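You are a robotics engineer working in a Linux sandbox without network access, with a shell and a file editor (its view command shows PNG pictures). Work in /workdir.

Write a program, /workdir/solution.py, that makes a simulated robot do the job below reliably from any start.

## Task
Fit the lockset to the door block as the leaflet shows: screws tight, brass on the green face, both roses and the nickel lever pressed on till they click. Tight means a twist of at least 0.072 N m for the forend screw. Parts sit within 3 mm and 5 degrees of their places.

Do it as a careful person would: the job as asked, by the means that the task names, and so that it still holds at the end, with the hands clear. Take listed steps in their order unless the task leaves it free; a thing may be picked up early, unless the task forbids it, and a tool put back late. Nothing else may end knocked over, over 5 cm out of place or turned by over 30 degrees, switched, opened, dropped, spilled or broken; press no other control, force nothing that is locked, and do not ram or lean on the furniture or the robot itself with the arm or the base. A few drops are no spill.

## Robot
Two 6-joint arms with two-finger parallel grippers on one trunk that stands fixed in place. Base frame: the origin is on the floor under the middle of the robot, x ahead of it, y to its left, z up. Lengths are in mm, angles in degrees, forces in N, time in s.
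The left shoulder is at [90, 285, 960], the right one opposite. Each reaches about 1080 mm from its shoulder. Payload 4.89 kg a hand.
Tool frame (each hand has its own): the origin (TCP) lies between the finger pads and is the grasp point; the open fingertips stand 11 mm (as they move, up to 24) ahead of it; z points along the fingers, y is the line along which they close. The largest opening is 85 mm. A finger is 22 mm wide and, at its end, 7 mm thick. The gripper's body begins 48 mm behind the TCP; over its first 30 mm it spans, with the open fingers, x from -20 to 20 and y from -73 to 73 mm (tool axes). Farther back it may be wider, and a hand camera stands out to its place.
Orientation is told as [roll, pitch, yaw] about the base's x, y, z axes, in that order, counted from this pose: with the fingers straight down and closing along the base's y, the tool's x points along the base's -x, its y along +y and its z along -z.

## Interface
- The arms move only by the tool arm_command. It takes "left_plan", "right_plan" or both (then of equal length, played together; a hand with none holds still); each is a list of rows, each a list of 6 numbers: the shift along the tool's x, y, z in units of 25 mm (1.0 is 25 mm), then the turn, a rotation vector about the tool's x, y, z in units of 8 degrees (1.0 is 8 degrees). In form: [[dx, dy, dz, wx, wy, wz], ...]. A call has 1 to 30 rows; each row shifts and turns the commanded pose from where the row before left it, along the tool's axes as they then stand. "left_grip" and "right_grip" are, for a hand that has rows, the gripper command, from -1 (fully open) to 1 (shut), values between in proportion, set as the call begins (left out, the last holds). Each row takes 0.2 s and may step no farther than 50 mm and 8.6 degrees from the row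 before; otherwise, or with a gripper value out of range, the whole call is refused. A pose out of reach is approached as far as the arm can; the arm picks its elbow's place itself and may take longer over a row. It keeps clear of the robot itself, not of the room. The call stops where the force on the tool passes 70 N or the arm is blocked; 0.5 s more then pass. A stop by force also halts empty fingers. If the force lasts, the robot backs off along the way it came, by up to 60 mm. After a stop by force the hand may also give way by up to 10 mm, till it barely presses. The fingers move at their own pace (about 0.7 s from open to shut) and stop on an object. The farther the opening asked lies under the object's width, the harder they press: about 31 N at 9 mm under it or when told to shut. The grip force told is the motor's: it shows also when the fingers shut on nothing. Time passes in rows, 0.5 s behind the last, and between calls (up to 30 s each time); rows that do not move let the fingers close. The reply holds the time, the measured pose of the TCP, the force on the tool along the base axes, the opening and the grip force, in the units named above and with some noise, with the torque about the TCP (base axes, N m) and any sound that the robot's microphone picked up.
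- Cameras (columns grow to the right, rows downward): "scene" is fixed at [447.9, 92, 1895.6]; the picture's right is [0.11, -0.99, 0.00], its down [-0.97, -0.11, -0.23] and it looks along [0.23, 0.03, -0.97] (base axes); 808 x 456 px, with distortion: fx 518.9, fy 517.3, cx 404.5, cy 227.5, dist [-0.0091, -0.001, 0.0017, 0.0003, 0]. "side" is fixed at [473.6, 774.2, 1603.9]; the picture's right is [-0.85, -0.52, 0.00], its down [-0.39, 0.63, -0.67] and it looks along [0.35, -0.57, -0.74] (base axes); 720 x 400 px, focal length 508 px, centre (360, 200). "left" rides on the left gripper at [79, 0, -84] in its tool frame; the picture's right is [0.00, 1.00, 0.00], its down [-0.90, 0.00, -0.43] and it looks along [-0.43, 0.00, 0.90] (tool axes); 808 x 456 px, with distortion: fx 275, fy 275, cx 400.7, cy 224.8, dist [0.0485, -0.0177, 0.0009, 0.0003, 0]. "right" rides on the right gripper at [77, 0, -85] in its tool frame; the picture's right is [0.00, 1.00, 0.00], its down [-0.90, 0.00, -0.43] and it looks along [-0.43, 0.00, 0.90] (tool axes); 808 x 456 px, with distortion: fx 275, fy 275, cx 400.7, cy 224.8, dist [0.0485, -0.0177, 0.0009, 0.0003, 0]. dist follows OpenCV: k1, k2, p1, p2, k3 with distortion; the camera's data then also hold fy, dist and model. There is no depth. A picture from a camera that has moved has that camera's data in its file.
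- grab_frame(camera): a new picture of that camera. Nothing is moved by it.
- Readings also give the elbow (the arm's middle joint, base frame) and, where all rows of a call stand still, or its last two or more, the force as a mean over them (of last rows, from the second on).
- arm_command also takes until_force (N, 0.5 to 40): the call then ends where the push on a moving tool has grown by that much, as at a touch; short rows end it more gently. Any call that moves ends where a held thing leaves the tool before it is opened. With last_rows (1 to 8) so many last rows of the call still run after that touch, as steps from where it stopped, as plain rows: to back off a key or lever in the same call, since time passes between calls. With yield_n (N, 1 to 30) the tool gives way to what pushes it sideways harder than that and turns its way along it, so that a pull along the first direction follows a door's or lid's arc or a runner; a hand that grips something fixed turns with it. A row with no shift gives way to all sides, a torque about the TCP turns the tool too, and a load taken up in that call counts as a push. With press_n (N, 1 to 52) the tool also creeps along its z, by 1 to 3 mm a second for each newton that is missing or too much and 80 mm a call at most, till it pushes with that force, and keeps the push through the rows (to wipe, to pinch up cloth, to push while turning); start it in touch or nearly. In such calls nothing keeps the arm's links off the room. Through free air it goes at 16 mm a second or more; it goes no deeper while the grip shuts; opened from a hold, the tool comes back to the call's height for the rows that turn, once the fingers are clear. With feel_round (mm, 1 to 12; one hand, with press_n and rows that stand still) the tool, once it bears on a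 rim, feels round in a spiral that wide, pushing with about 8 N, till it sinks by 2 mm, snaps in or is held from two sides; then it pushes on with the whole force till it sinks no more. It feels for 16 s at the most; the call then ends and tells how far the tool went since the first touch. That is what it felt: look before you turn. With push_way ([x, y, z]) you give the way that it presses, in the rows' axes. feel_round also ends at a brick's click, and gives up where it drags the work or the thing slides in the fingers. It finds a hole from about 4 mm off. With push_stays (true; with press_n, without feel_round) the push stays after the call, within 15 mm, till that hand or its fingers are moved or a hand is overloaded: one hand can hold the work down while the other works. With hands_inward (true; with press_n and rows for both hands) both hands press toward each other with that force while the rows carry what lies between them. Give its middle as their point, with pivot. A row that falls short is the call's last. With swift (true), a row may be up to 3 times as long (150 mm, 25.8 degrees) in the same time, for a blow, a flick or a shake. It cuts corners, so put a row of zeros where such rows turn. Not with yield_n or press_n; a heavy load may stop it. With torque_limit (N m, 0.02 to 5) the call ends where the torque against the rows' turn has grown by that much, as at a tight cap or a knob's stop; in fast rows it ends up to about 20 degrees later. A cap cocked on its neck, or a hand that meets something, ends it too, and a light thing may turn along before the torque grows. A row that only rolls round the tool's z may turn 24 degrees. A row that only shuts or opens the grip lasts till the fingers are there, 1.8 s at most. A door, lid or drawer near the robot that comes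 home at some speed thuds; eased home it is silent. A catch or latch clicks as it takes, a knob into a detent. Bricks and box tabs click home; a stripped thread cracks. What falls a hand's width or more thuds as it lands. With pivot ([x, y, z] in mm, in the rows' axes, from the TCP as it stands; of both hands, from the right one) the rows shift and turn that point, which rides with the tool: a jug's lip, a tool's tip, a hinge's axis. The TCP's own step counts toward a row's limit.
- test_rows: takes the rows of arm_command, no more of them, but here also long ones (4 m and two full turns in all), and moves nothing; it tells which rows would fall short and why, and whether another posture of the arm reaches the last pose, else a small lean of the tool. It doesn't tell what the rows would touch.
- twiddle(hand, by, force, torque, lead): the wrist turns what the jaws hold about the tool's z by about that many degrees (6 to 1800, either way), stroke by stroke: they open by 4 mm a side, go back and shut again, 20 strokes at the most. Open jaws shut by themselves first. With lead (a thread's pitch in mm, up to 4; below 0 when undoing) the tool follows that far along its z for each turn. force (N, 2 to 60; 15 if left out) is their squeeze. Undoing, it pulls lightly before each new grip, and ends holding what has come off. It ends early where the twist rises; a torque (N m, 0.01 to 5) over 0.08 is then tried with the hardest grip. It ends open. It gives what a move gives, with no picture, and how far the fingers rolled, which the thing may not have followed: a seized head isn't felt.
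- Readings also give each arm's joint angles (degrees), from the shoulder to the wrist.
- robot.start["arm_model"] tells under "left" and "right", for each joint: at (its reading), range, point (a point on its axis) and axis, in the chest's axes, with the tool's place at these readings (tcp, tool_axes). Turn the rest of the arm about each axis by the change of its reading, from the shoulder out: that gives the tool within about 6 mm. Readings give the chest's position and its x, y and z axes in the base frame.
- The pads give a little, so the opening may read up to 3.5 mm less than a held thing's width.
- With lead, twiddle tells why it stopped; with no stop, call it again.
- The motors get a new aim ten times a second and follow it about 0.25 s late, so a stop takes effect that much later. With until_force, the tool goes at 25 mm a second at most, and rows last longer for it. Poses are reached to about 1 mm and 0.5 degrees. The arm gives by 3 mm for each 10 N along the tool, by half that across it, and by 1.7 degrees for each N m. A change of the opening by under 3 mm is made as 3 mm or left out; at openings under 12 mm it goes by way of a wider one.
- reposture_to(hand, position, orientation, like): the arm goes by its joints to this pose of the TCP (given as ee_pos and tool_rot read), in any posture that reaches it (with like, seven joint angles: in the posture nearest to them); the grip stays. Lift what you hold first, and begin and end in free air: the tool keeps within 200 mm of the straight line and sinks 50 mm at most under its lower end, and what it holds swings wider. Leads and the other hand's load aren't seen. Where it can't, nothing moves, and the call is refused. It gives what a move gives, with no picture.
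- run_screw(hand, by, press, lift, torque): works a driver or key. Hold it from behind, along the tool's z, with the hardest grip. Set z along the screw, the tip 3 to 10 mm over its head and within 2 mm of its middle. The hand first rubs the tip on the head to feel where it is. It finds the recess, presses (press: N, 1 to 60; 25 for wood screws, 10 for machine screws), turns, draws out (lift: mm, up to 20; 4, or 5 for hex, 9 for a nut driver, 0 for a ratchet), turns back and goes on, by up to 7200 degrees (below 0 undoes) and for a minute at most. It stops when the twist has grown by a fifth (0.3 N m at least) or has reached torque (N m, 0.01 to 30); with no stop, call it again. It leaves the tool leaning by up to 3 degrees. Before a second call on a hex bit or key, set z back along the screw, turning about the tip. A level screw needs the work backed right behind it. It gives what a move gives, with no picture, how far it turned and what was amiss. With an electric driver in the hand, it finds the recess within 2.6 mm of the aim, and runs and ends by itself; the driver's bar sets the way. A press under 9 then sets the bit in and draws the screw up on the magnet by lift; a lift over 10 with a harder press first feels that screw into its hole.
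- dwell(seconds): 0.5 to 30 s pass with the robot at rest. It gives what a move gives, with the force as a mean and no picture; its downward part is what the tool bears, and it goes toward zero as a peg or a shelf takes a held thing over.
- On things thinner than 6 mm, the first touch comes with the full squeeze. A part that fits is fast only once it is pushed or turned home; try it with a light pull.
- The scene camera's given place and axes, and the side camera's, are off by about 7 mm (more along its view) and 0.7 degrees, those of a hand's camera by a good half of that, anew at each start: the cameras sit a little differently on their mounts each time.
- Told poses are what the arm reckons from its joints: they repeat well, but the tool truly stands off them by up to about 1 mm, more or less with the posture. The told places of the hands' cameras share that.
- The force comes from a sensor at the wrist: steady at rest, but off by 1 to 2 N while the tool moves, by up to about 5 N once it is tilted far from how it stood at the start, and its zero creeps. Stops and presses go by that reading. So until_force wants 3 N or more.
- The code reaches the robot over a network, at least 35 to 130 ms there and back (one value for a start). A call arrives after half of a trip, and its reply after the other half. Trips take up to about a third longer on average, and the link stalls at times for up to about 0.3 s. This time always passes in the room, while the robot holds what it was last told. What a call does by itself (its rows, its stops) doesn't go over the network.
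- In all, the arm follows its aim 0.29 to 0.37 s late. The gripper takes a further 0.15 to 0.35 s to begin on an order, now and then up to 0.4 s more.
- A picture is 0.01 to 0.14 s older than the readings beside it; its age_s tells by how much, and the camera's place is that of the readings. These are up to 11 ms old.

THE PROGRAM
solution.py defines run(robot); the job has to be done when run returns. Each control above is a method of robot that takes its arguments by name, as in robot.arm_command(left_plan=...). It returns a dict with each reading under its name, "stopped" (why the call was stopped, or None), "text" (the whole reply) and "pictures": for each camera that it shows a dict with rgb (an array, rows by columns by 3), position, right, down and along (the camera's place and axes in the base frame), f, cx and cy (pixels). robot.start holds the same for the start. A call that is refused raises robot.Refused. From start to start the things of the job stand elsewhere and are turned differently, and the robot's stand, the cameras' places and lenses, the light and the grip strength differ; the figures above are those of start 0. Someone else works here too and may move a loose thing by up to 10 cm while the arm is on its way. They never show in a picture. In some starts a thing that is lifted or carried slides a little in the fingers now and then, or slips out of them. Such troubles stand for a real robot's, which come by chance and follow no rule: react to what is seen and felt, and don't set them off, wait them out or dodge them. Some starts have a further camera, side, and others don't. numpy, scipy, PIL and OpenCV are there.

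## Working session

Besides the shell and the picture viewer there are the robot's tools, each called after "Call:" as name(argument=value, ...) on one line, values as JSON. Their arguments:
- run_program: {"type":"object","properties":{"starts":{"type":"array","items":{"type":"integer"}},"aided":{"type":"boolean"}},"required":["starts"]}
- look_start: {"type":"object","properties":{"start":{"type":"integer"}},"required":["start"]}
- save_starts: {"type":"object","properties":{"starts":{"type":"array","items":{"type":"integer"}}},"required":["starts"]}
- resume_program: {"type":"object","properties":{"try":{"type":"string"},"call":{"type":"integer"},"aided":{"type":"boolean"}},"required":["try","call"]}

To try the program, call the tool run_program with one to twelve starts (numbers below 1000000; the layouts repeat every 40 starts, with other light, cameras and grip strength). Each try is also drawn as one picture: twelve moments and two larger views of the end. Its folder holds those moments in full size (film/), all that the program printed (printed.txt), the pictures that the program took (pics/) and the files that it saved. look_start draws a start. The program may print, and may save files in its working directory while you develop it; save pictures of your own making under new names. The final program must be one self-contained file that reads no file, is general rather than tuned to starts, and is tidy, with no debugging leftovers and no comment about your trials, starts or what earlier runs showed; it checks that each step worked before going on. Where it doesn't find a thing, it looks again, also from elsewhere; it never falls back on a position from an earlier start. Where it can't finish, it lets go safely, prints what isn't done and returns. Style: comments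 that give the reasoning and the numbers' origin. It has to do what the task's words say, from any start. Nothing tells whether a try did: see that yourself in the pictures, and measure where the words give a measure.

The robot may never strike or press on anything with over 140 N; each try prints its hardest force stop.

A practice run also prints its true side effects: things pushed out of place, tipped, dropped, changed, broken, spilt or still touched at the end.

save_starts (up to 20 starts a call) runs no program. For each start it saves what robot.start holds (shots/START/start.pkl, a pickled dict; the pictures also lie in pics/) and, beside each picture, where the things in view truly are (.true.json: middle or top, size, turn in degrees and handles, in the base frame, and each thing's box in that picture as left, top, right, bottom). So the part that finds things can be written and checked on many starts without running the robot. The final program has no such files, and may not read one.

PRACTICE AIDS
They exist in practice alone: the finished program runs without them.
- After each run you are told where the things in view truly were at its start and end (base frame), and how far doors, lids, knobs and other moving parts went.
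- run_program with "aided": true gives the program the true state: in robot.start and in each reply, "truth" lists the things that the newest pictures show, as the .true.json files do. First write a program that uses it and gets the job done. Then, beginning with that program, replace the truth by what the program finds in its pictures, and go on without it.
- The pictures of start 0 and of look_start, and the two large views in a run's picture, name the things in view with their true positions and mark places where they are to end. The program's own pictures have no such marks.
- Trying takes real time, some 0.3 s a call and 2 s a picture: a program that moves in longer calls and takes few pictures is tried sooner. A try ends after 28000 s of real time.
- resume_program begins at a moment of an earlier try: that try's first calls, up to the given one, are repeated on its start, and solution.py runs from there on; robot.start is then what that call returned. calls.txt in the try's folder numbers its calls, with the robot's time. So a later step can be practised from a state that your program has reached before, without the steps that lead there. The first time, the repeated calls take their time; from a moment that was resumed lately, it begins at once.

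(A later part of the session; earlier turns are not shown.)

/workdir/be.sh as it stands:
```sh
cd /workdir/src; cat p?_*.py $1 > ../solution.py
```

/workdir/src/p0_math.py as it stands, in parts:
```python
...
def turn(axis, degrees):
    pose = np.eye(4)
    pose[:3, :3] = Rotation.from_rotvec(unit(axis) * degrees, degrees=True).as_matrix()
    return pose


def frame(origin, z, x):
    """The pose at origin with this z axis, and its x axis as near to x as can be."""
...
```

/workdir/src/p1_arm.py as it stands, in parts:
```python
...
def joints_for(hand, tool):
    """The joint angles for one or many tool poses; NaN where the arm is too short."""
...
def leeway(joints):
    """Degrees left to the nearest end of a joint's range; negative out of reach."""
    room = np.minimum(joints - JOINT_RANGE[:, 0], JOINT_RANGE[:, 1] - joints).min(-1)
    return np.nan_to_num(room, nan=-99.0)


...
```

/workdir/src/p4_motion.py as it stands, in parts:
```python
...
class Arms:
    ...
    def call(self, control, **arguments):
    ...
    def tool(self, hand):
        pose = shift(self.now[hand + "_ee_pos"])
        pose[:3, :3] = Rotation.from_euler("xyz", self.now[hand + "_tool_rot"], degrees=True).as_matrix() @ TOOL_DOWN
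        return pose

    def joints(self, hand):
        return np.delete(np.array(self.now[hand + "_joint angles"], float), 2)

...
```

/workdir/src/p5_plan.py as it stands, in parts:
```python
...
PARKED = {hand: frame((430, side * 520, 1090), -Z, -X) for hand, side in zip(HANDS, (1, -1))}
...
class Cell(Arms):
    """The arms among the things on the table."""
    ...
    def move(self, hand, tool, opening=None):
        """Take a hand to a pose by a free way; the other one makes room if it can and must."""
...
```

```bash
cd /workdir; cat runs/031_start0/log.txt | cut -c1-260; ls runs/031_start0 runs/031_start0/film; cat src/e_10.py; cat runs/032_start0/printed.txt | head -70
```

```text
   0      0 > survey
  37     96   cand ['0.75@[1105.  319.]', '0.47@[1103.  427.]', '0.30@[1084.  323.]']
  37     96  seek leaflet 16 [1028.   314.4  722.9] E[   1.9    1.4 -132.1]
  37     96   cand ['0.71@[ 934. -206.]', '0.56@[ 938. -215.]']
  37     96  seek tool block 16 [ 936.6 -210.8  719.2] 
  37     96   cand ['0.83@[843. 339.]', '0.75@[843. 339.]']
  37     96  seek slotted block 16 [842.9 339.  720.4] E[0.9 1.1 0.4]
  37     96   cand ['0.92@[681. -49.]', '0.35@[597. 361.]', '0.33@[598. 308.]', '0.33@[715. 219.]']
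  37     96  seek drilled block 16 [681.2 -48.7 719.7] E[ 1.1  1.3 -0.3]
  37     96   cand ['0.84@[640. 422.]', '0.38@[585. 439.]', '0.37@[743. 428.]', '0.37@[617. 374.]']
  37     96  seek brass lever 16 [617.4 385.2 729.9] E[1.1 0.2 0.7]
  37     96   cand ['0.64@[ 674. -225.]', '0.41@[ 684. -219.]', '0.38@[ 678. -188.]', '0.36@[645. 120.]']
  41    114  seek nickel lever 18 [ 684.3 -175.4  729.2] E[ 0.4 -0.4  0.3]
  41    114   cand ['0.78@[621.  72.]', '0.33@[670. 208.]', '0.30@[650. 181.]']
  41    114  seek thumbturn cylinder 18 [620.9  72.5 766.2] E[1.  0.5 0.2]
  41    114   cand ['0.89@[883.  13.]', '0.61@[883.  13.]']
  41    114  seek nickel rose 18 [882.6  13.  720.3] E[0.6 0.9 0.3]
  41    114   cand ['0.92@[662. 220.]', '0.64@[662. 220.]']
  41    114  seek brass rose 18 [661.8 219.8 720.3] E[0.8 0.8 0.3]
  41    114   cand ['0.81@[ 750. -118.]', '0.78@[745. 234.]', '0.59@[749. 239.]', '0.50@[626. 425.]']
  41    114  seek far forend screw 18 [ 748.4 -109.3  724.5] E[1.3 0.9 0.1]
  41    114   cand ['0.78@[745. 234.]', '0.59@[749. 239.]', '0.50@[626. 425.]']
  41    114  seek near forend screw 18 [738.8 227.8 724.8] E[1.1 0.4 0.5]
  41    114 > fit_part mortise lock
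  41    114  > clear_way mortise lock
  41    114  chain 22.0 l
  41    114  > take mortise lock left G(w10 z[0.0, 0.0, -1.0] f1) [842.8 339.5 811.2]
  44    130    cand ['0.88@[843. 339.]', '0.55@[801. 331.]']
  44    130   refit slotted block c0 [pic18l] Fit([843.4 339.2 719.9] 0.88 n92) E[ 1.3  1.2 -0.1]
  44    130   refit near forend screw c1 [pic18l] Fit([738.7 228.  724.7] 0.79 n37) E[1.3 0.2 0.3]
  44    130   refit mortise lock c2 [pic18l] Fit([843.5 339.2 810.4] 0.81 n243) E[1.7 1.3 0.1]
  47    135   grip left 0 = 9.9
  48    137  chain 22.0 l
  48    137  > insert mortise lock
  48    137   > aim mortise lock [0 0]
  50    140    reg c3 pic19l 0.91 n462 [-0.   0.3 -0.  -0.  -0.1  0. ]
  50    140    gauge c4 [pic19l] 0.76 n168 step [-0.2  0.2 -0.   0.3 -0.4 -0.1] rel [ 0.1  0.9 93.3  0.5 -0.4  0.2] E[ 2.3  1.  -0.9]
  54    147    reg c5 pic21l 0.90 n476 [-0.1  0.1 -0.  -0.  -0.   0. ]
  54    147    reg c6 pic20r 0.84 n665 [ 1.2 -1.1 -1.1 -0.1  0.1 -0.1]
  54    147    gauge c7 [pic21l pic20r] 0.76 n589 step [-0.8 -0.1  0.8  0.3  1.  -0.3] rel [-0.7 -0.4 83.6  0.3  1.  -0.6] E[0.7 1.6 0.3]
  59    151    reg c8 pic23l 0.91 n487 [-0.1 -0.1 -0.1  0.  -0.1 -0. ]
  59    151    reg c9 pic22r 0.84 n664 [ 1.2 -1.2 -1.2 -0.1  0.1 -0.1]
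  59    151    gauge c10 [pic23l pic22r] 0.76 n584 step [ 0.   0.   0.2  0.2  0.  -0.1] rel [ 1.   0.1 83.5  0.   0.  -0.2] E[0.9 1.  0.2]
  64    155    reg c11 pic25l 0.91 n477 [ 0.1  0.2 -0.1 -0.  -0.1 -0. ]
  64    155    reg c12 pic24r 0.84 n664 [ 1.2 -1.1 -1.2 -0.1  0.1 -0.1]
  64    155    gauge c13 [pic25l pic24r] 0.76 n583 step [ 0.1  0.1 -0.5 -0.7  0.1 -0. ] rel [-0.1  0.1 82.3 -0.6  0.1 -0.2] E[0.8 0.7 0. ]
  69    160    reg c14 pic27l 0.91 n445 [-0.1  0.1 -0.1 -0.  -0.1  0. ]
  69    160    reg c15 pic26r 0.85 n667 [ 1.2 -1.  -1.2 -0.1  0.1 -0.1]
  69    160    gauge c16 [pic27l pic26r] 0.78 n591 step [-0.1 -0.1  0.5  0.6 -0.   0.2] rel [ 0.   0.6 83.4  0.6  0.1  0.4] E[0.9 0.8 0.1]
  75    174   push mortise lock [770.9 130.9 900. ] 8 = 0.2
  76    176   push mortise lock [770.9 130.9 900. ] 14 = 0.2
  77    178   grip left 20 = 19.5
  78    179  > fasten mortise lock
  78    179   > inspect mortise lock
  80    182    reg c17 pic29l 0.87 n673 [ 0.3 -0.   0.2 -0.2 -0.  -0.1]
  82    188    reg c18 pic30l 0.87 n714 [-0.   0.   0.1  0.1  0.  -0. ]
  82    188   inspect c19 -0.1 0.78 n329 E[0.9 0.9 0.6] [[770.0, 130.0, 869.0]]
  82    188 > fit_part far forend screw
  82    188  chain 15.7 r
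  82    188  chain 10.1 l
  82    188  chain 3.9 l
  82    188  chain 16.8 r
  82    188  > clear_way far forend screw
  82    188  chain 15.7 r
  82    188  > take far forend screw right G(w9 z[-0.97, 0.0, -0.24] f1) [ 748.4 -109.3  724.5]
  85    200   refit tool block c20 [pic31r] Fit([ 935.6 -211.   720.7] 0.93 n89) 
  85    200   refit drilled block c21 [pic31r] Fit([680.5 -49.9 719.5] 0.98 n206) E[ 0.4  0.  -0.5]
  85    200    cand ['0.68@[883.  12.]', '0.47@[883.  12.]']
  85    200   refit nickel rose c22 [pic31r] Fit([883.1  12.3 720.3] 0.68 n49) E[1.1 0.3 0.3]
  85    200    cand ['0.62@[ 562. -133.]', '0.59@[ 563. -165.]', '0.46@[ 702. -151.]', '0.38@[ 677. -151.]']
  85    200   refit nickel lever c23 [pic31r] Fit([ 684.3 -174.5  729.2] 0.60 n49) E[1.3 0.7 0.3]
  85    200   refit far forend screw c24 [pic31r] Fit([ 748.3 -111.1  724.2] 0.75 n44) E[ 1.4 -0.8 -0.2]
  90    208   * r [ 747.9 -107.3  746.6] F [-0.5, -0.8, 0.6] T 0.03 op 16.4 stopped in row 6 (right hand): TOUCH
  92    210   grip right 0 = 8.8
  93    212  chain 15.7 r
  93    212  > insert far forend screw
  93    212   > aim far forend screw [0 0]
  95    217    reg c25 pic32r 0.81 n241 [ 0.6 -1.3 -1.   0.   0.2  0.1]
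  95    217    gauge c26 [pic32r] 0.81 n37 step [-0.3  1.5 -0.6 -0.3  1.3  0. ] rel [ 0.   2.8 33.6 -0.4  1.5 -0.1] E[ 1.7  1.5 -1.4]
 101    225    reg c27 pic34r 0.88 n372 [ 0.5 -1.3 -0.9 -0.   0.3  0.1]
 101    225    reg c28 pic33l 0.82 n868 [ 0.2  0.2 -0.1 -0.   0.  -0. ]
 101    225    gauge c29 [pic34r pic33l] 0.72 n72 step [ 1.   0.2  0.7 -0.9  2.5 -0. ] rel [ 1.6 -0.1 24.2 -1.3  2.4 -0.1] E[ 1.3  1.  -0.7]
 106    230    reg c30 pic36r 0.80 n405 [ 0.8 -1.1 -0.9 -0.   0.2  0.1]
 106    230    reg c31 pic35l 0.82 n867 [ 0.2  0.1 -0.1 -0.   0.  -0. ]
 106    230    gauge c32 [pic36r pic35l] 0.72 n70 step [ 0.4 -0.   0.1  0.2 -0.  -0. ] rel [ 0.2  0.4 24.1  0.5  0.  -0. ] E[1.4 0.6 0.1]
 111    234    reg c33 pic38r 0.80 n400 [ 0.6 -1.1 -0.8 -0.   0.3  0.1]
 111    234    reg c34 pic37l 0.83 n862 [ 0.2  0.1 -0.1 -0.   0.  -0. ]
 111    234    gauge c35 [pic38r pic37l] 0.66 n77 step [ 0.2  0.1  0.1 -0.1  0.6 -0. ] rel [-0.5  0.  23.2 -0.1  0.4 -0. ] E[1.1 0.5 0.2]
 116    238    reg c36 pic40r 0.81 n399 [ 0.6 -1.2 -0.6 -0.   0.2  0.1]
 116    238    reg c37 pic39l 0.82 n862 [ 0.2  0.1 -0.1 -0.   0.  -0. ]
 116    238    gauge c38 [pic40r pic39l] 0.70 n77 step [ 0.   0.1  0.  -0.3 -1.2 -0. ] rel [-0.4  0.4 23.3 -0.2 -1.1  0. ] E[1.3 0.1 0.3]
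 118    245    * r [831.6 112.5 919.2] F [1.5, 2.4, -0.5] T 0.04 op 8.8 stopped in row 7 (right hand): TOUCH
 118    245   push far forend screw [838.9 130.9 904. ] 4 = 8.0
 119    246   > aim far forend screw [0 0]
 120    246    reg c39 pic41r 0.82 n410 [ 0.6 -1.2 -1.1  0.   0.3  0.1]
 120    246    gauge c40 [pic41r] 0.79 n34 step [-0.4  0.1 -0.4  0.2  0.3  0. ] rel [ 0.1 -0.1 22.8 -0.   0.2  0. ] E[ 0.8  0.9 -0.2]
 124    253    reg c41 pic43r 0.82 n395 [ 0.8 -0.9 -1.  -0.   0.3  0.1]
 124    253    reg c42 pic42l 0.83 n1150 [-0.2 -0.4  0.6  0.2 -0.   0.1]
 124    253    gauge c43 [pic43r pic42l] 0.69 n76 step [ 0.5 -0.3 -0.4  0.4 -4.4  0. ] rel [ 0.3 -0.6 23.2  0.4 -4.2  0. ] E[ 1.1 -0.  -0.7]
 129    257    reg c44 pic45r 0.89 n332 [ 0.7 -1.2 -0.9 -0.   0.3  0.1]
 129    257    reg c45 pic44l 0.83 n1141 [-0.2 -0.4  0.7  0.2 -0.   0.1]
 129    257    gauge c46 [pic45r pic44l] 0.74 n79 step [-1.  -0.2  0.8  0.  -0.3  0. ] rel [-1.5  0.2 24.5  0.1 -0.4  0. ] E[0.5 0.3 0.5]
 134    262    reg c47 pic47r 0.89 n351 [ 0.5 -1.2 -1.  -0.1  0.2  0.1]
 134    262    reg c48 pic46l 0.84 n1140 [-0.2 -0.4  0.7  0.2 -0.   0.1]
 134    262    gauge c49 [pic47r pic46l] 0.72 n78 step [-0.1  0.  -0.2 -0.2 -3.4 -0. ] rel [ 0.2  0.9 23.4 -0.3 -3.3 -0.5] E[ 0.5 -0.2 -0.6]
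 139    266    reg c50 pic49r 0.88 n332 [ 0.8 -1.1 -1.1 -0.1  0.3  0.1]
 139    266    reg c51 pic48l 0.83 n1140 [-0.2 -0.4  0.7  0.2 -0.   0.1]
 139    266    gauge c52 [pic49r pic48l] 0.75 n76 step [ 2.3  0.3  2.7  0.2 -7.6  0. ] rel [ 1.8 -0.8 26.3  0.2 -7.7 -0.1] E[-0.6 -4.2  2.4]
 145    276    * r [831.8 113.3 925.3] F [1.5, 2.5, -1.1] T -0.03 op 8.8 stopped in row 3 (right hand): TOUCH
 145    276   push far forend screw [838.9 130.9 904. ] 4 = 22.0
 146    277   > aim far forend screw [0.7 0]
 147    277    reg c53 pic51r 0.87 n292 [ 0.9 -1.4 -1.1 -0.2  0.2  0.1]
 147    277    gauge c54 [pic51r] 0.79 n39 step [-0.4 -0.2 -0.6  0.1  3.4 -0. ] rel [-0.7 -0.6 22.4  0.2  3.3 -0.3] E[ 0.7  0.5 -1.5]
 148    279    * r [837.9 116.9 927.1] F [1.7, 4.1, -0.8] T 0.28 op 8.8 right hand out of reach, approached as far as the arm can: row 5 (row 5: the arm is stretched; short by 2.0 mm and 5.0 degrees) | the right wrist leant on something, up to 4 N
 149    280    * r [838.3 117.  927. ] F [1.4, 3.2, -0.7] T 0.23 op 8.8 right hand out of reach, approached as far as the arm can: row 1 (row 1: the arm can't take that pose from this posture; short by 2.0 mm and 5.0 degrees)
 150    281    * r [838.1 117.2 926.6] F [2.1, 3.5, -0.6] T 0.32 op 8.8 right hand out of reach, approached as far as the arm can: row 1 (row 1: the arm can't take that pose from this posture; short by 2.0 mm and 5.0 degrees) | the right wrist leant on somethi
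 153    286    reg c55 pic53r 0.90 n497 [ 1.2 -0.9 -1.4 -0.2  0.1  0.1]
 153    286    reg c56 pic52l 0.86 n748 [ 0.2  0.1  0.1 -0.   0.1 -0.1]
 153    286    gauge c57 [pic53r pic52l] 0.62 n77 step [ 0.4 -0.2 -0.3 -1.7 -3.4  0. ] rel [-5.6 -1.3 22.6 -1.3 -0.6 -4.2] E[-3.   0.8  1.6]
 154    287    * r [837.9 117.6 926.8] F [1.3, 3.7, 0.1] T 0.22 op 8.8 right hand out of reach, approached as far as the arm can: row 1 (row 1: the arm can't take that pose from this posture; short by 2.0 mm and 5.0 degrees)
 155    288    * r [838.  117.5 926.8] F [1.5, 3.6, -0.3] T 0.26 op 8.8 right hand out of reach, approached as far as the arm can: row 1 (row 1: the arm can't take that pose from this posture; short by 2.0 mm and 5.0 degrees)
 156    289    * r [838.3 117.8 926.6] F [1.0, 4.1, -0.6] T 0.21 op 8.8 right hand out of reach, approached as far as the arm can: row 1 (row 1: the arm can't take that pose from this posture; short by 2.0 mm and 5.0 degrees) | the right wrist leant on somethi
 158    289    reg c58 pic55r 0.90 n505 [ 1.2 -1.1 -1.2 -0.3  0.1  0. ]
 158    289    reg c59 pic54l 0.85 n747 [ 0.3  0.1  0.1  0.   0.1 -0.1]
 158    289    gauge c60 [pic55r pic54l] 0.60 n82 step [ 0.2  0.   0.1 -0.2 -2.   0. ] rel [-6.1 -1.2 22.4 -1.5 -2.4 -3.4] E[-3.   1.   1.5]
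 159    291    * r [838.2 117.6 926.9] F [1.2, 4.1, -0.2] T 0.24 op 8.8 right hand out of reach, approached as far as the arm can: row 1 (row 1: the arm can't take that pose from this posture; short by 2.0 mm and 5.0 degrees)
 160    292    * r [838.1 117.8 926.4] F [1.1, 3.9, -0.5] T 0.24 op 8.8 right hand out of reach, approached as far as the arm can: row 1 (row 1: the arm can't take that pose from this posture; short by 2.0 mm and 5.0 degrees)
 161    292    * r [837.8 118.3 926.4] F [1.4, 4.1, 0.0] T 0.29 op 8.8 right hand out of reach, approached as far as the arm can: row 1 (row 1: the arm is stretched; short by 2.0 mm and 5.0 degrees)
 163    292    reg c61 pic57r 0.91 n503 [ 1.1 -1.  -1.2 -0.3  0.   0.1]
 163    292    reg c62 pic56l 0.86 n745 [ 0.2  0.1  0.1 -0.   0.1 -0.1]
 163    292    gauge c63 [pic57r pic56l] 0.62 n71 step [-0.2  0.3  0.3 -1.  -0.9  0. ] rel [-6.9 -1.5 22.6 -2.5 -3.1 -2.6] E[ 1.4 -3.5  1.6]
 164    294    * r [837.5 118.5 927.5] F [1.7, 3.9, 0.0] T 0.34 op 8.8 right hand out of reach, approached as far as the arm can: row 1 (row 1: joint 3 at its end (1 is at the shoulder); short by 3.0 mm and 4.0 degrees) | the right wrist leant on something, up
 165    295    * r [836.9 118.9 926.7] F [1.4, 3.7, 0.3] T 0.28 op 8.8 right hand out of reach, approached as far as the arm can: row 1 (row 1: joint 3 at its end (1 is at the shoulder); short by 2.0 mm and 6.0 degrees)
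 166    296    * r [836.2 119.8 926.6] F [1.4, 4.0, 0.8] T 0.32 op 8.8 right hand out of reach, approached as far as the arm can: row 1 (row 1: joint 3 at its end (1 is at the shoulder); short by 2.0 mm and 6.0 degrees)
 168    296    reg c64 pic59r 0.90 n510 [ 1.5 -0.9 -1.  -0.2  0.1  0.1]
 168    296    reg c65 pic58l 0.85 n743 [ 0.2  0.  -0.  -0.   0.1 -0.1]
 168    296    gauge c66 [pic59r pic58l] 0.61 n70 step [-0.1 -0.4 -0.4 -2.5 -1.9  0. ] rel [-9.  -4.  21.9 -4.9 -6.4  0.4] E[-1.9 -3.   1. ]
 169    297    * r [835.1 119.9 926.4] F [1.5, 4.0, 0.5] T 0.32 op 8.8 right hand out of reach, approached as far as the arm can: row 1 (row 1: joint 3 at its end (1 is at the shoulder); short by 3.0 mm and 6.0 degrees)
 170    298    * r [835.1 119.9 926.7] F [1.4, 4.2, -0.2] T 0.31 op 8.8 right hand out of reach, approached as far as the arm can: row 1 (row 1: joint 3 at its end (1 is at the shoulder); short by 3.0 mm and 6.0 degrees)
 171    299    * r [834.  120.8 926.7] F [1.4, 4.1, 0.2] T 0.31 op 8.8 right hand out of reach, approached as far as the arm can: row 1 (row 1: joint 3 at its end (1 is at the shoulder); short by 3.0 mm and 6.0 degrees)
 174    305    * r [833.  120.4 926.4] F [2.4, 3.3, 0.7] T 0.37 op 8.8 right hand out of reach, approached as far as the arm can: row 1 (row 1: joint 3 at its end (1 is at the shoulder); short by 3.0 mm and 6.0 degrees)
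 174    305   push far forend screw [839.6 130.9 904. ] 4 = 21.5
 175    306   > aim far forend screw [-0.7 0]
 175    306    ! aim a pose is out of the right arm's reach
 175    306   ! insert a pose is out of the right arm's reach
 175    306  ! fit_part a pose is out of the right arm's reach
 175    306 > fit_part far forend screw
 175    306  > clear_way far forend screw
 175    306  chain -inf 
 175    306  > lay_down far forend screw
 175    306   ! lay_down there is no place to lay the far forend screw down
 175    306  ! fit_part there is no place to lay the far forend screw down
 175    306 > fit_part far forend screw
 175    306  > clear_way far forend screw
 175    306  chain -inf 
 175    306  > lay_down far forend screw
 175    306   ! lay_down there is no place to lay the far forend screw down
 175    306  ! fit_part there is no place to lay the far forend screw down
 175    306 > fit_part far forend screw
 175    306  > clear_way far forend screw
 175    306  chain -inf 
 175    306  > lay_down far forend screw
 175    306   ! lay_down there is no place to lay the far forend screw down
 175    306  ! fit_part there is no place to lay the far forend screw down
 175    306 > fit_part far forend screw
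 175    306  > clear_way far forend screw
 175    306  chain -inf 
 175    306  > lay_down far forend screw
 175    306   ! lay_down there is no place to lay the far forend screw down
 175    306  ! fit_part there is no place to lay the far forend screw down
 175    306 > fit_part far forend screw
 175    306  > clear_way far forend screw
 175    306  chain -inf 
 175    306  > lay_down far forend screw
 175    306   ! lay_down there is no place to lay the far forend screw down
 175    306  ! fit_part there is no place to lay the far forend screw down
 175    306 > lay_down far forend screw
 175    306  ! lay_down there is no place to lay the far forend screw down
 175    306 > lay_down far forend screw
 175    306  ! lay_down there is no place to lay the far forend screw down
 175    306 > lay_down far forend screw
 175    306  ! lay_down there is no place to lay the far forend screw down
 175    306 > put_back
 175    306 > lay_down far forend screw
 175    306  ! lay_down there is no place to lay the far forend screw down
 175    306 > lay_down far forend screw
 175    306  ! lay_down there is no place to lay the far forend screw down
 175    306 > lay_down far forend screw
 175    306  ! lay_down there is no place to lay the far forend screw down
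runs/031_start0:
calls.txt
dump.pkl
film
film.png
log.txt
pics
printed.txt
solution.py
state41.pkl
state82.pkl

runs/031_start0/film:
00_0s.png
01_29s.png
02_40s.png
03_63s.png
04_88s.png
05_114s.png
06_133s.png
07_158s.png
08_195s.png
09_230s.png
10_257s.png
11_306s.png
np.set_printoptions(precision=2,suppress=True,linewidth=250)
def run(robot):
    b=Cell(robot); h='right'
    T=frame((800,60,1010),turn(Z,55)[:3,0],Z); b.unknown=0
    if leeway(joints_for(h,T))<10: T=T@turn(Z,180)
    b.move('left',PARKED['left']); b.move(h,T); print(b.joints(h))
    C=b.tool(h)[:3,3].copy(); R=b.tool(h)[:3,:3]
    def go(steps,still=2,**o):
        nonlocal C
        rows=[list(np.r_[R.T@np.array(s,float)/25,0,0,0]) for s in steps]+[[0.0]*6]*still
        b.call('arm_command',right_plan=rows,**o); C=C+np.sum(steps,0); print(np.sum(steps,0),len(steps),still,o,'err',b.tool(h)[:3,3]-C,step_of(inv(T)@b.tool(h))[3:])
    for s in ((0,0,0),(0,0,0),(0.5,0,0),(0,0,0),(-0.5,0,0),(0,0,0),(0,0.5,0),(0,-0.5,0),(0.2,0,0),(0.2,0,0),(0.2,0,0),(-0.2,0,0),(-0.2,0,0),(-0.2,0,0),(2,0,0),(-2,0,0)): go([s])
    for k in range(3): go([(0,0,6),(0,0,-3),(0,0,-3)])
    go([(0.5,0,6),(0,0,-3),(0,0,-3)]); go([(0,0.5,6),(0,0,-3),(0,0,-3)])
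    for k in range(4): go([(0,0,-2)],0)
    for k in range(3): go([(0,0,-2)],1,until_force=4)
    go([(0,0,0)],10); go([(0.5,0,0)],10); go([(-0.5,0,0)],10)
[ 13.5  59.   74.2 223.3  48.5  -0.1]
[0 0 0] 1 2 {} err [-0.1  0.   0. ] [ 0.   -0.1  -0.18]
[0 0 0] 1 2 {} err [-0.1  0.   0. ] [-0.   -0.1  -0.18]
[0.5 0.  0. ] 1 2 {} err [ 0.5  0.1 -0.1] [ 0.   -0.1  -0.18]
[0 0 0] 1 2 {} err [0.4 0.1 0. ] [-0.   -0.1  -0.18]
[-0.5  0.   0. ] 1 2 {} err [-0.1  0.1  0.2] [-0.   -0.1  -0.17]
[0 0 0] 1 2 {} err [-0.1  0.1  0.1] [-0.   -0.1  -0.18]
[0.  0.5 0. ] 1 2 {} err [-0.1 -0.4  0.1] [-0.   -0.1  -0.18]
[ 0.  -0.5  0. ] 1 2 {} err [-0.1  0.1  0.1] [ 0.   -0.1  -0.18]
[0.2 0.  0. ] 1 2 {} err [-0.3  0.1  0.1] [-0.   -0.1  -0.18]
[0.2 0.  0. ] 1 2 {} err [0.5 0.1 0. ] [ 0.   -0.1  -0.18]
[0.2 0.  0. ] 1 2 {} err [0.2 0.1 0. ] [ 0.   -0.1  -0.17]
[-0.2  0.   0. ] 1 2 {} err [0.4 0.1 0. ] [ 0.   -0.1  -0.17]
[-0.2  0.   0. ] 1 2 {} err [0.6 0.1 0. ] [-0.   -0.1  -0.18]
[-0.2  0.   0. ] 1 2 {} err [-0.2  0.   0. ] [-0.   -0.1  -0.17]
[2 0 0] 1 2 {} err [ 0.  -1.  -0.2] [ 0.   -0.1  -0.18]
[-2  0  0] 1 2 {} err [-0.1 -0.2 -0.1] [-0.   -0.1  -0.17]
[0 0 0] 3 2 {} err [-0.1 -0.2  0.2] [ 0.   -0.1  -0.18]
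[0 0 0] 3 2 {} err [-0.1 -0.2  0. ] [ 0.   -0.1  -0.18]
[0 0 0] 3 2 {} err [-0.1 -0.2  0.2] [ 0.   -0.1  -0.18]
[0.5 0.  0. ] 3 2 {} err [-0.1 -0.2  0. ] [ 0.   -0.1  -0.18]
[0.  0.5 0. ] 3 2 {} err [ 0.1 -0.6  0. ] [ 0.   -0.1  -0.18]
[ 0  0 -2] 1 0 {} err [ 0.  -0.7 -0.1] [ 0.   -0.1  -0.17]
[ 0  0 -2] 1 0 {} err [ 0.  -0.5 -0.1] [-0.   -0.1  -0.17]
[ 0  0 -2] 1 0 {} err [ 0.1 -0.6  0. ] [ 0.   -0.09 -0.18]
[ 0  0 -2] 1 0 {} err [-0.1 -0.5 -0.1] [-0.   -0.1  -0.17]
[ 0  0 -2] 1 1 {'until_force': 4} err [ 0.1 -0.6 -0.1] [-0.   -0.1  -0.17]
[ 0  0 -2] 1 1 {'until_force': 4} err [ 0.2 -0.7  0.1] [ 0.   -0.1  -0.17]
[ 0  0 -2] 1 1 {'until_force': 4} err [ 0.  -0.8 -0.3] [ 0.   -0.1  -0.17]
[0 0 0] 1 10 {} err [ 0.  -0.8 -0.2] [ 0.   -0.1  -0.17]
[0.5 0.  0. ] 1 10 {} err [ 0.6 -0.6 -0.2] [-0.   -0.1  -0.17]
[-0.5  0.   0. ] 1 10 {} err [ 0.  -0.8  0. ] [ 0.   -0.1  -0.17]
```

View /workdir/runs/031_start0/film.png

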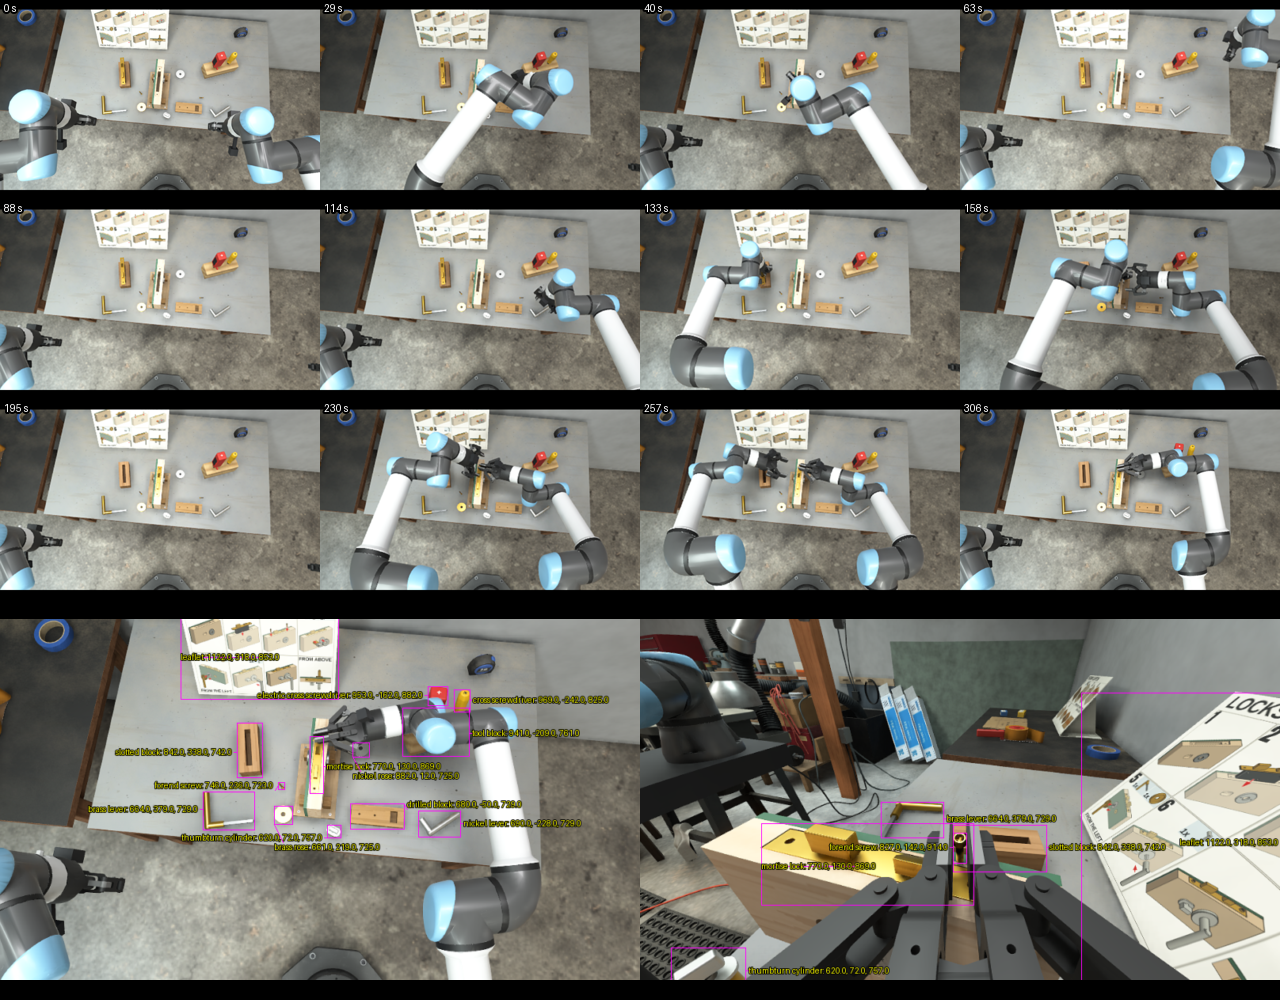

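```bash
cd /workdir; cat runs/031_start0/printed.txt | tail -30 | cut -c1-400; sed -n 140,176p runs/031_start0/calls.txt | cut -c1-200; cat tmp/case.py; cat tmp/v.py
```

```text
Trouble: a pose is out of the right arm's reach.
Trouble: there is no place to lay the far forend screw down.
Trouble: there is no place to lay the far forend screw down.
Trouble: there is no place to lay the far forend screw down.
Trouble: there is no place to lay the far forend screw down.
Trouble: there is no place to lay the far forend screw down.
Trouble: there is no place to lay the far forend screw down.
Trouble: there is no place to lay the far forend screw down.
Trouble: there is no place to lay the far forend screw down.
Trouble: there is no place to lay the far forend screw down.
Trouble: there is no place to lay the far forend screw down.
Trouble: there is no place to lay the far forend screw down.
LEFT ['far forend screw', 'near forend screw', 'nickel rose', 'thumbturn cylinder', 'brass rose', 'brass lever', 'nickel lever'] time 305.8 calls 175 pics 61 cpu 33
140 267.9 s arm_command
141 269.2 s arm_command
142 270.5 s arm_command
143 270.6 s grab_frame
144 275.1 s arm_command
145 276.3 s arm_command
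146 277.4 s arm_command
147 277.5 s grab_frame
148 279.3 s arm_command
149 280.4 s arm_command
150 281.4 s arm_command
151 286.1 s arm_command
152 286.2 s grab_frame
153 286.3 s grab_frame
154 287.4 s arm_command
155 288.3 s arm_command
156 289.2 s arm_command
157 289.3 s grab_frame
158 289.5 s grab_frame
159 290.6 s arm_command
160 291.5 s arm_command
161 292.4 s arm_command
162 292.5 s grab_frame
163 292.6 s grab_frame
164 294.2 s arm_command
165 295.1 s arm_command
166 296.0 s arm_command
167 296.1 s grab_frame
168 296.2 s grab_frame
169 297.3 s arm_command
170 298.2 s arm_command
171 299.1 s arm_command
172 299.2 s grab_frame
173 303.8 s arm_command
174 304.7 s arm_command
175 305.8 s arm_command
from v import *
def load(run):
    d=pickle.load(open(glob.glob(f'/workdir/runs/{run}*/dump.pkl')[0],'rb')); return d
def pic(d,n,pose=None):
    h,shot,sol=d['shots'][n]; shot=dict(shot); shot['rgb']=cv2.imdecode(shot['rgb'],1)
    p=Picture(h,shot,[Solid(*x) for x in sol]); p.pose=p.told@d['state']['mounts'][h]
    if pose is not None: C=pose@inv(p.pose); p.pose=pose; p.robot_solids=[s.at(C) for s in p.robot_solids]
    return p
def case(d,k):
    c=d['cases'][k]; return c,Shape([Solid(*x) for x in c['shape'][0]],[Solid(*x) for x in c['shape'][1]]),[pic(d,n,P) for n,P in c['pics']],[Solid(*x) for x in c['others']]
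if __name__=='__main__':
    d=load(sys.argv[1]); ims=[]
    for a in sys.argv[2:]:
        if a[0]=='p': ims.append(cv2.resize(bgr(pic(d,int(a[1:]))),(640,360))); continue
        c,sh,ps,ot=case(d,int(a))
        for p,(n,_) in zip(ps,c['pics']): ims.append(draw(p,[(sh,c['fit'],RED)],ot,size=(400,360),margin=25,tag=f"c{a} p{n} {c['share']:.2f}"))
    grid(ims,min(len(ims),4 if ims[0].shape[1]==400 else 2))
import glob,pickle,time,sys,json
for f in ('p0_math','p1_arm','p2_parts','p3_vision'):
    exec(compile(open(f'/workdir/src/{f}.py').read(),f'/workdir/src/{f}.py','exec'))
import os
if os.path.exists("/workdir/tmp/a.png"): os.remove("/workdir/tmp/a.png")
np.set_printoptions(precision=2,suppress=True,linewidth=200)
def tool_of(r,h):
    pose = shift(r[h + "_ee_pos"]); pose[:3, :3] = Rotation.from_euler("xyz", r[h + "_tool_rot"], degrees=True).as_matrix() @ TOOL_DOWN; return pose
S0=pickle.load(open('/workdir/shots/0/start.pkl','rb'))
MOUNT0={h:inv(tool_of(S0,h))@frame(S0['pictures'][h]['position'],S0['pictures'][h]['along'],S0['pictures'][h]['right']) for h in HANDS}
CAL0={h:pose_of(np.r_[c[3:],c[:3]]) for h,c in pickle.load(open('/workdir/tmp/cal0.pkl','rb')).items()}
def old(n,opening=85):
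    a,b=n.split('/'); r=pickle.load(open(f'/workdir/runs/{a}_start0/{b}.pkl','rb'))
    h,shot=list(r['pictures'].items())[0]
    p=Picture(h,shot,[]); p.tool=p.told@inv(MOUNT0[h]); p.robot_solids=[s.at(p.tool) for s in hand_solids(opening)]; p.pose=p.told@CAL0[h]; p.truth=r.get('truth'); return p
def survey(k):
    out,truth=pickle.load(open(glob.glob(f'/workdir/runs/02[78]_start{k}/survey.pkl')[0],'rb'))
    ps=[]
    for h,shot,T,oj in out:
        sol=arm_solids(h,joints_for(h,T),T,85)+arm_solids(OTHER[h],oj,forward(OTHER[h],oj)[1][0],85)
        ps.append(Picture(h,shot,sol))
    return ps,truth
def bgr(p): return np.uint8(np.clip(cv2.cvtColor(p.lab,cv2.COLOR_Lab2BGR)*255,0,255))
def draw(p,things,others=(),scale=3,size=None,margin=15,tag=''):
    """things: [(thing,pose,colour)]"""
    eye=p.pose[:3,3]; allp=[]
    for t,pose,c in things:
        pts=p.lines(t,pose,list(others))[0]; k=slice(None)
        allp.append((p.project(pts[k])[0],c))
    a=np.concatenate([x for x,c in allp])
    if len(a)==0: a=np.array([[0,0],p.size])
    lo=np.maximum(a.min(0)-margin,0).astype(int); hi=np.minimum(a.max(0)+margin,p.size).astype(int)
    if size: scale=min(size[0]/(hi-lo)[0],size[1]/(hi-lo)[1])
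    im=cv2.warpAffine(bgr(p),np.float32([[scale,0,-lo[0]*scale],[0,scale,-lo[1]*scale]]),size or tuple(((hi-lo)*scale).astype(int)),flags=cv2.INTER_CUBIC)
    for x,c in allp:
        for u in (x-lo)*scale: cv2.circle(im,tuple(np.int32(u*8)),8,c,-1,cv2.LINE_AA,3)
    cv2.putText(im,tag,(3,14),0,0.5,(255,0,255),1)
    return im
def grid(ims,cols,out='/workdir/tmp/a.png'):
    H=max(i.shape[0] for i in ims);W=max(i.shape[1] for i in ims)
    ims=[cv2.copyMakeBorder(i,0,H-i.shape[0],0,W-i.shape[1],0) for i in ims]
    while len(ims)%cols: ims.append(ims[0]*0)
    cv2.imwrite(out,np.vstack([np.hstack(ims[i:i+cols]) for i in range(0,len(ims),cols)]))
RED,GREEN,BLUE=(0,0,255),(0,255,0),(255,0,0)

class T_:
    def __init__(s,solids,marks=()): s.solids=solids; s.marks=list(marks)
def refine(make,par,groups,rounds=3,rng=1.5,spread=(.5,.5,.5,.2,.2,.2),others=()):
    """groups: [[pose,pictures]]"""
    par=dict(par)
    def sc(q,blur):
        t=make(**q); v=np.concatenate([Edges(t,P,ps,list(others),P,np.ones(6),5).nearness(np.zeros(6),blur)[0].max(1) for P,ps in groups]); return v.mean()
    for r in range(rounds):
        for g in groups: g[0]=fit(make(**par),g[0],g[1],spread,others).pose
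        for k in par:
            c=np.linspace(-1,1,7)*rng/2**r; v=np.array([sc({**par,k:par[k]+d},0.9) for d in c]); i=v.argmax()
            w=np.clip(v-(v.max()-0.4*(v.max()-v.min()+1e-9)),0,None); par[k]=round(float(par[k]+(w*c).sum()/w.sum()),2)
        print(round(sc(par,0.9),3),par)
    return par
CEN={'brass lever':(45.5,0,-15.5),'nickel lever':(45.5,0,27.75),'thumbturn cylinder':(0,0,-9),'mortise lock':(0,0,-30.3),'forend screw':(0,0,-12),'brass rose':(0,0,5),'nickel rose':(0,0,5),'leaflet':(96,0,0)}
def survey2(f):
    out,truth,D,m=pickle.load(open(f,'rb')); ps=[]
    for h,shot,sol in out:
        p=Picture(h,shot,[Solid(*x) for x in sol]); p.pose=p.told@m[h]; ps.append(p)
    return ps,truth,D
def anysurvey(k):
    f=sorted(glob.glob(f'/workdir/runs/*_start{k}/survey2.pkl'))
    if f: return survey2(f[-1])
    ps,truth=survey(k); D,m=pickle.load(open('/workdir/tmp/cal28.pkl','rb'))[k]
    for p in ps: p.pose=p.told@m[p.hand]
    return ps,truth,D
```

```bash
cd /workdir; cat > src/e_11.py <<'E'
np.set_printoptions(precision=2,suppress=True,linewidth=250)
def run(robot):
    b=Cell(robot); h='right'; b.unknown=0; rng=np.random.default_rng(0)
    b.move('left',PARKED['left'])
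    for T in (frame((800,60,1010),turn(Z,55)[:3,0],Z), frame((760,100,1030),-Z,-X)):
        if leeway(joints_for(h,T))<10: T=T@turn(Z,180)
        b.move(h,T); print(b.joints(h))
        C=b.tool(h)[:3,3].copy(); R=b.tool(h)[:3,:3]
        def go(steps,still=2,**o):
            nonlocal C
            rows=[list(np.r_[R.T@np.array(s,float)/25,0,0,0]) for s in steps]+[[0.0]*6]*still
            b.call('arm_command',right_plan=rows,**o); C=C+np.sum(steps,0); return b.tool(h)[:3,3]-C
        for name in 'ABCDE':
            E=[]
            for k in range(8):
                d=rng.uniform(-1,1,3)
                D=np.array([2,4,2.])
                steps={'A':[d],'B':[d+D,0*D,-D],'C':[d+D,0*D,-D/3,-D/3,-D/3],'D':[d+2*D,0*D,-2*D],'E':[d+D/2,0*D,-D/2]}[name]
                E.append(go(steps))
            E=np.array(E); print(name,'mean',E.mean(0),'sd',E.std(0),'y',E[:,1])
E
sh be.sh e_11.py
```

```text
(no output)
```

Call:
run_program(starts=[0], aided=true)

```text
start 0: the program crashed; ended at 75 s after 42 calls; force stops 0; side effects: none; picture: runs/033_start0/film.png
truly, at the start (base frame, mm): mortise lock middle [842.0, 338.0, 780.0], turned -79.0 degrees; brass lever middle [664.0, 379.0, 729.0], turned 12.0 degrees; thumbturn cylinder middle [620.0, 72.0, 757.0], turned 157.0 degrees; forend screw middle [749.0, -122.0, 723.0], turned -146.0 degrees; forend screw middle [746.0, 236.0, 723.0], turned 109.0 degrees; brass rose middle [661.0, 219.0, 725.0], turned -175.0 degrees; nickel rose middle [882.0, 12.0, 725.0], turned 80.0 degrees; nickel lever middle [690.0, -228.0, 729.0], turned -52.0 degrees; drilled block middle [680.0, -50.0, 729.0], turned -90.0 degrees; electric cross screwdriver middle [918.0, -172.0, 879.0], turned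 -69.0 degrees
truly, at the end (base frame, mm): mortise lock middle [842.0, 338.0, 780.0], turned -79.0 degrees; brass lever middle [664.0, 379.0, 729.0], turned 12.0 degrees; thumbturn cylinder middle [620.0, 72.0, 757.0], turned 157.0 degrees; forend screw middle [749.0, -122.0, 723.0], turned -146.0 degrees; forend screw middle [746.0, 236.0, 723.0], turned 109.0 degrees; brass rose middle [661.0, 219.0, 725.0], turned -175.0 degrees; nickel rose middle [882.0, 12.0, 725.0], turned 80.0 degrees; nickel lever middle [690.0, -228.0, 729.0], turned -52.0 degrees; electric cross screwdriver middle [918.0, -172.0, 879.0], turned -69.0 degrees; way bar (green end pushed in: it drives in; red: o middle [914.0, -174.0, 828.0], slid to 5.0 (shut -5.0, open 5.0); drilled block middle [680.0, -50.0, 729.0], turned -90.0 degrees; electric cross screwdriver shaft middle [919.0, -172.0, 775.0], turned to -0.0 degrees (shut 0.0, open 360.0); slotted block middle [842.0, 338.0, 742.0], turned -79.0 degrees; cross screwdriver middle [949.0, -250.0, 821.0], turned -69.0 degrees; tool block middle [934.0, -211.0, 755.0], turned -69.0 degrees
truly, parts that move: way bar (green end pushed in: it drives in; red: o slides from -5 (shut) to 5 (open) mm: 5 at the start, 5 to 5 on the way, 5 at the end; electric cross screwdriver shaft turns from 0 (shut) to 360 (open) degrees: -0 at the start, -0 to -0 on the way, -0 at the end
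[ 13.5  59.1  74.2 223.4  48.7   0.2]
A mean [-0.73  0.46  0.34] sd [0.25 0.27 0.3 ] y [0.56 0.63 0.17 0.74 0.48 0.85 0.   0.26]
B mean [-0.34  0.54  0.49] sd [0.25 0.29 0.26] y [0.9  0.72 0.85 0.6  0.62 0.07 0.4  0.14]
C mean [-0.54  0.26  0.05] sd [0.2  0.2  0.42] y [ 0.28  0.03  0.33 -0.14  0.27  0.37  0.39  0.53]
D mean [-0.78  0.16 -0.48] sd [0.26 0.27 0.26] y [-0.38 -0.12  0.26  0.2   0.33  0.1   0.46  0.4 ]
E mean [-0.66  0.59 -0.56] sd [0.23 0.19 0.13] y [0.56 0.8  0.35 0.56 0.9  0.46 0.74 0.35]
Traceback (most recent call last):
  File "solution.py", line 2010, in run
    b.move(h,T); print(b.joints(h))
    ~~~~~~^^^^^
  File "solution.py", line 1141, in move
    raise NoWay(f"a pose is out of the {hand} arm's reach")
<run_path>.NoWay: a pose is out of the right arm's reach
```

```bash
cd /workdir; cat > src/e_11.py <<'E'
np.set_printoptions(precision=2,suppress=True,linewidth=250)
def run(robot):
    b=Cell(robot); h='right'; b.unknown=0; rng=np.random.default_rng(0)
    b.move('left',PARKED['left'])
    T=frame((800,60,1010),turn(Z,55)[:3,0],Z)
    if leeway(joints_for(h,T))<10: T=T@turn(Z,180)
    b.move(h,T); T0=b.tool(h); R=T0[:3,:3]
    def go(steps,still=2,**o):
        rows=[list(np.r_[R.T@np.array(s[:3],float)/25,R.T@np.array(s[3:],float)/8]) for s in steps]+[[0.0]*6]*still
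        b.call('arm_command',right_plan=rows,**o); t=b.tool(h); return np.r_[t[:3,3]-T0[:3,3],Rotation.from_matrix(t[:3,:3]@R.T).as_rotvec(degrees=True)]
    I=np.eye(6)
    for k,s,n in ((0,.25,10),(1,.25,10),(2,.25,8),(5,.15,8),(3,.15,6)):
        print(k,' '.join(str(go([I[k]*s]).round(1)).replace('  ',' ') for _ in range(n)))
    print('big')
    for k in range(6): print(go([I[0]*3.25+I[1]*0.25]))
    print('force')
    for k in range(6): print(go([I[0]*0.25],until_force=6))
    print('yield')
    for k in range(6): print(go([I[0]*0.25],yield_n=20))
    print('swift')
    for k in range(6): print(go([I[0]*0.25],swift=True))
E
sh be.sh e_11.py
```

```text
(no output)
```

Call:
run_program(starts=[0], aided=true)

```text
start 0: the program ran to its end; ended at 93 s after 68 calls; force stops 0; side effects: none; picture: runs/034_start0/film.png
truly, at the start (base frame, mm): mortise lock middle [842.0, 338.0, 780.0], turned -79.0 degrees; brass lever middle [664.0, 379.0, 729.0], turned 12.0 degrees; thumbturn cylinder middle [620.0, 72.0, 757.0], turned 157.0 degrees; forend screw middle [749.0, -122.0, 723.0], turned -146.0 degrees; forend screw middle [746.0, 236.0, 723.0], turned 109.0 degrees; brass rose middle [661.0, 219.0, 725.0], turned -175.0 degrees; nickel rose middle [882.0, 12.0, 725.0], turned 80.0 degrees; nickel lever middle [690.0, -228.0, 729.0], turned -52.0 degrees; drilled block middle [680.0, -50.0, 729.0], turned -90.0 degrees; electric cross screwdriver middle [918.0, -172.0, 879.0], turned -69.0 degrees
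truly, at the end (base frame, mm): mortise lock middle [842.0, 338.0, 780.0], turned -79.0 degrees; brass lever middle [664.0, 379.0, 729.0], turned 12.0 degrees; thumbturn cylinder middle [620.0, 72.0, 757.0], turned 157.0 degrees; forend screw middle [749.0, -122.0, 723.0], turned -146.0 degrees; forend screw middle [746.0, 236.0, 723.0], turned 109.0 degrees; brass rose middle [661.0, 219.0, 725.0], turned -175.0 degrees; nickel rose middle [882.0, 12.0, 725.0], turned 80.0 degrees; nickel lever middle [690.0, -228.0, 729.0], turned -52.0 degrees; electric cross screwdriver middle [918.0, -172.0, 879.0], turned -69.0 degrees; way bar (green end pushed in: it drives in; red: o middle [914.0, -174.0, 828.0], slid to 5.0 (shut -5.0, open 5.0); drilled block middle [680.0, -50.0, 729.0], turned -90.0 degrees; electric cross screwdriver shaft middle [919.0, -172.0, 775.0], turned to -0.0 degrees (shut 0.0, open 360.0); cross screwdriver middle [949.0, -250.0, 821.0], turned -69.0 degrees; slotted block middle [842.0, 338.0, 742.0], turned -79.0 degrees; tool block middle [934.0, -211.0, 755.0], turned -69.0 degrees; leaflet middle [1122.0, 318.0, 853.0], turned -87.0 degrees
truly, parts that move: way bar (green end pushed in: it drives in; red: o slides from -5 (shut) to 5 (open) mm: 5 at the start, 5 to 5 on the way, 5 at the end; electric cross screwdriver shaft turns from 0 (shut) to 360 (open) degrees: -0 at the start, -0 to -0 on the way, -0 at the end
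0 [-0.1 0.  0. -0.  0.  0.1] [-0.1 0.  0. -0.  0.  0. ] [-0.1 0.  0. -0.  0.  0.1] [-0.1 0.  0. -0.  0.  0. ] [ 1.  0.2 -0.2 -0.  0.  0. ] [ 0.9 0.2 -0.1 -0.  0.  0. ] [ 0.9 0.2 -0.1 -0.  0.  0.1] [ 0.9 0.2 -0.1 -0.  0.  0.1] [ 1. -1. 0. -0. 0. 0.] [ 2.2 -0.8 -0.1 -0.  0.  0. ]
1 [ 2.2 -0.8 0. -0.  0.  0.1] [ 2.  0.2 0. -0.  0.  0.1] [ 2.  0.1 0.1 -0.  0.  0. ] [ 2.  0.1 0.1 -0.  0.  0.1] [ 2.  0.1 0.1 -0.  0.  0.1] [ 2.  0.1 0.1 -0.  0.  0.1] [ 1.8 1.3 -0.1 -0.  0.  0.1] [ 1.8 1.3 0. -0.  0.  0. ] [ 1.8 1.3 -0.1 -0.  0.  0.1] [ 1.8 1.3 0. -0.  0.  0.1]
2 [ 1.8 1.3 0. -0.  0.  0.1] [ 1.8 1.3 0. -0.  0.  0.1] [ 1.8 1.3 1. -0.  0.  0. ] [ 1.8 1.3 0.9 -0.  0.  0. ] [ 1.8 1.3 0.9 -0.  0.  0. ] [ 1.8 1.3 0.9 -0.  0.  0. ] [ 1.8 1.3 0.9 -0.  0.  0.1] [ 1.7 1.1 1.9 -0.  0.  0.1]
5 [ 1.7 1.1 1.8 -0.  0.  0. ] [ 1.7 1.1 1.8 -0.  0.  0.1] [ 1.8 2.  2. -0.  0.  0.6] [ 1.7 2.  2. -0.  0.  0.5] [ 1.7 2.  2. -0.  0.  0.5] [ 1.7 2.  2. -0.  0.  0.5] [ 1.8 1.9 2. -0.  0.  1.1] [ 1.8 2.  2. -0.  0.  1. ]
3 [ 1.8 2.  2. -0.  0.  1. ] [ 1.8 2.  2. -0.  0.  1. ] [ 1.8 2.  2. -0.  0.  1. ] [1.8 1.9 1.9 0.5 0.1 1.1] [1.8 2. 1.9 0.5 0.1 1. ] [1.8 2. 1.9 0.5 0.1 1.1]
big
[4.9  2.3  1.8  0.54 0.08 1.  ]
[8.5  1.9  1.9  0.53 0.09 1.1 ]
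[11.8   2.6   1.8   0.53  0.09  1.  ]
[14.8   3.1   1.6   0.53  0.1   1.1 ]
[17.8   3.2   1.8   0.54  0.08  1.1 ]
[21.2   3.6   2.    0.53  0.08  1.  ]
force
[22.1   3.8   1.9   0.53  0.09  1.  ]
[22.1   3.8   1.9   0.53  0.08  1.1 ]
[22.1   3.8   1.9   0.53  0.09  1.  ]
[22.1   3.8   1.9   0.53  0.08  1.1 ]
[22.1   3.8   1.9   0.53  0.08  1.1 ]
[23.    3.9   1.9   0.53  0.09  1.  ]
yield
[23.    3.9   1.9   0.53  0.08  1.  ]
[23.    3.9   1.9   0.53  0.09  1.1 ]
[23.    3.9   1.9   0.53  0.09  1.1 ]
[23.    3.9   1.9   0.53  0.09  1.  ]
[24.    4.1   2.1   0.53  0.09  1.  ]
[23.9   4.2   2.1   0.53  0.08  1.  ]
swift
[24.1   3.2   1.8   0.53  0.08  1.  ]
[24.1   3.2   1.8   0.53  0.09  1.  ]
[25.2   3.2   1.9   0.53  0.08  1.  ]
[25.2   3.2   1.9   0.53  0.08  1.  ]
[25.2   3.2   1.9   0.53  0.08  1.1 ]
[25.2   3.2   1.9   0.53  0.08  1.1 ]
```

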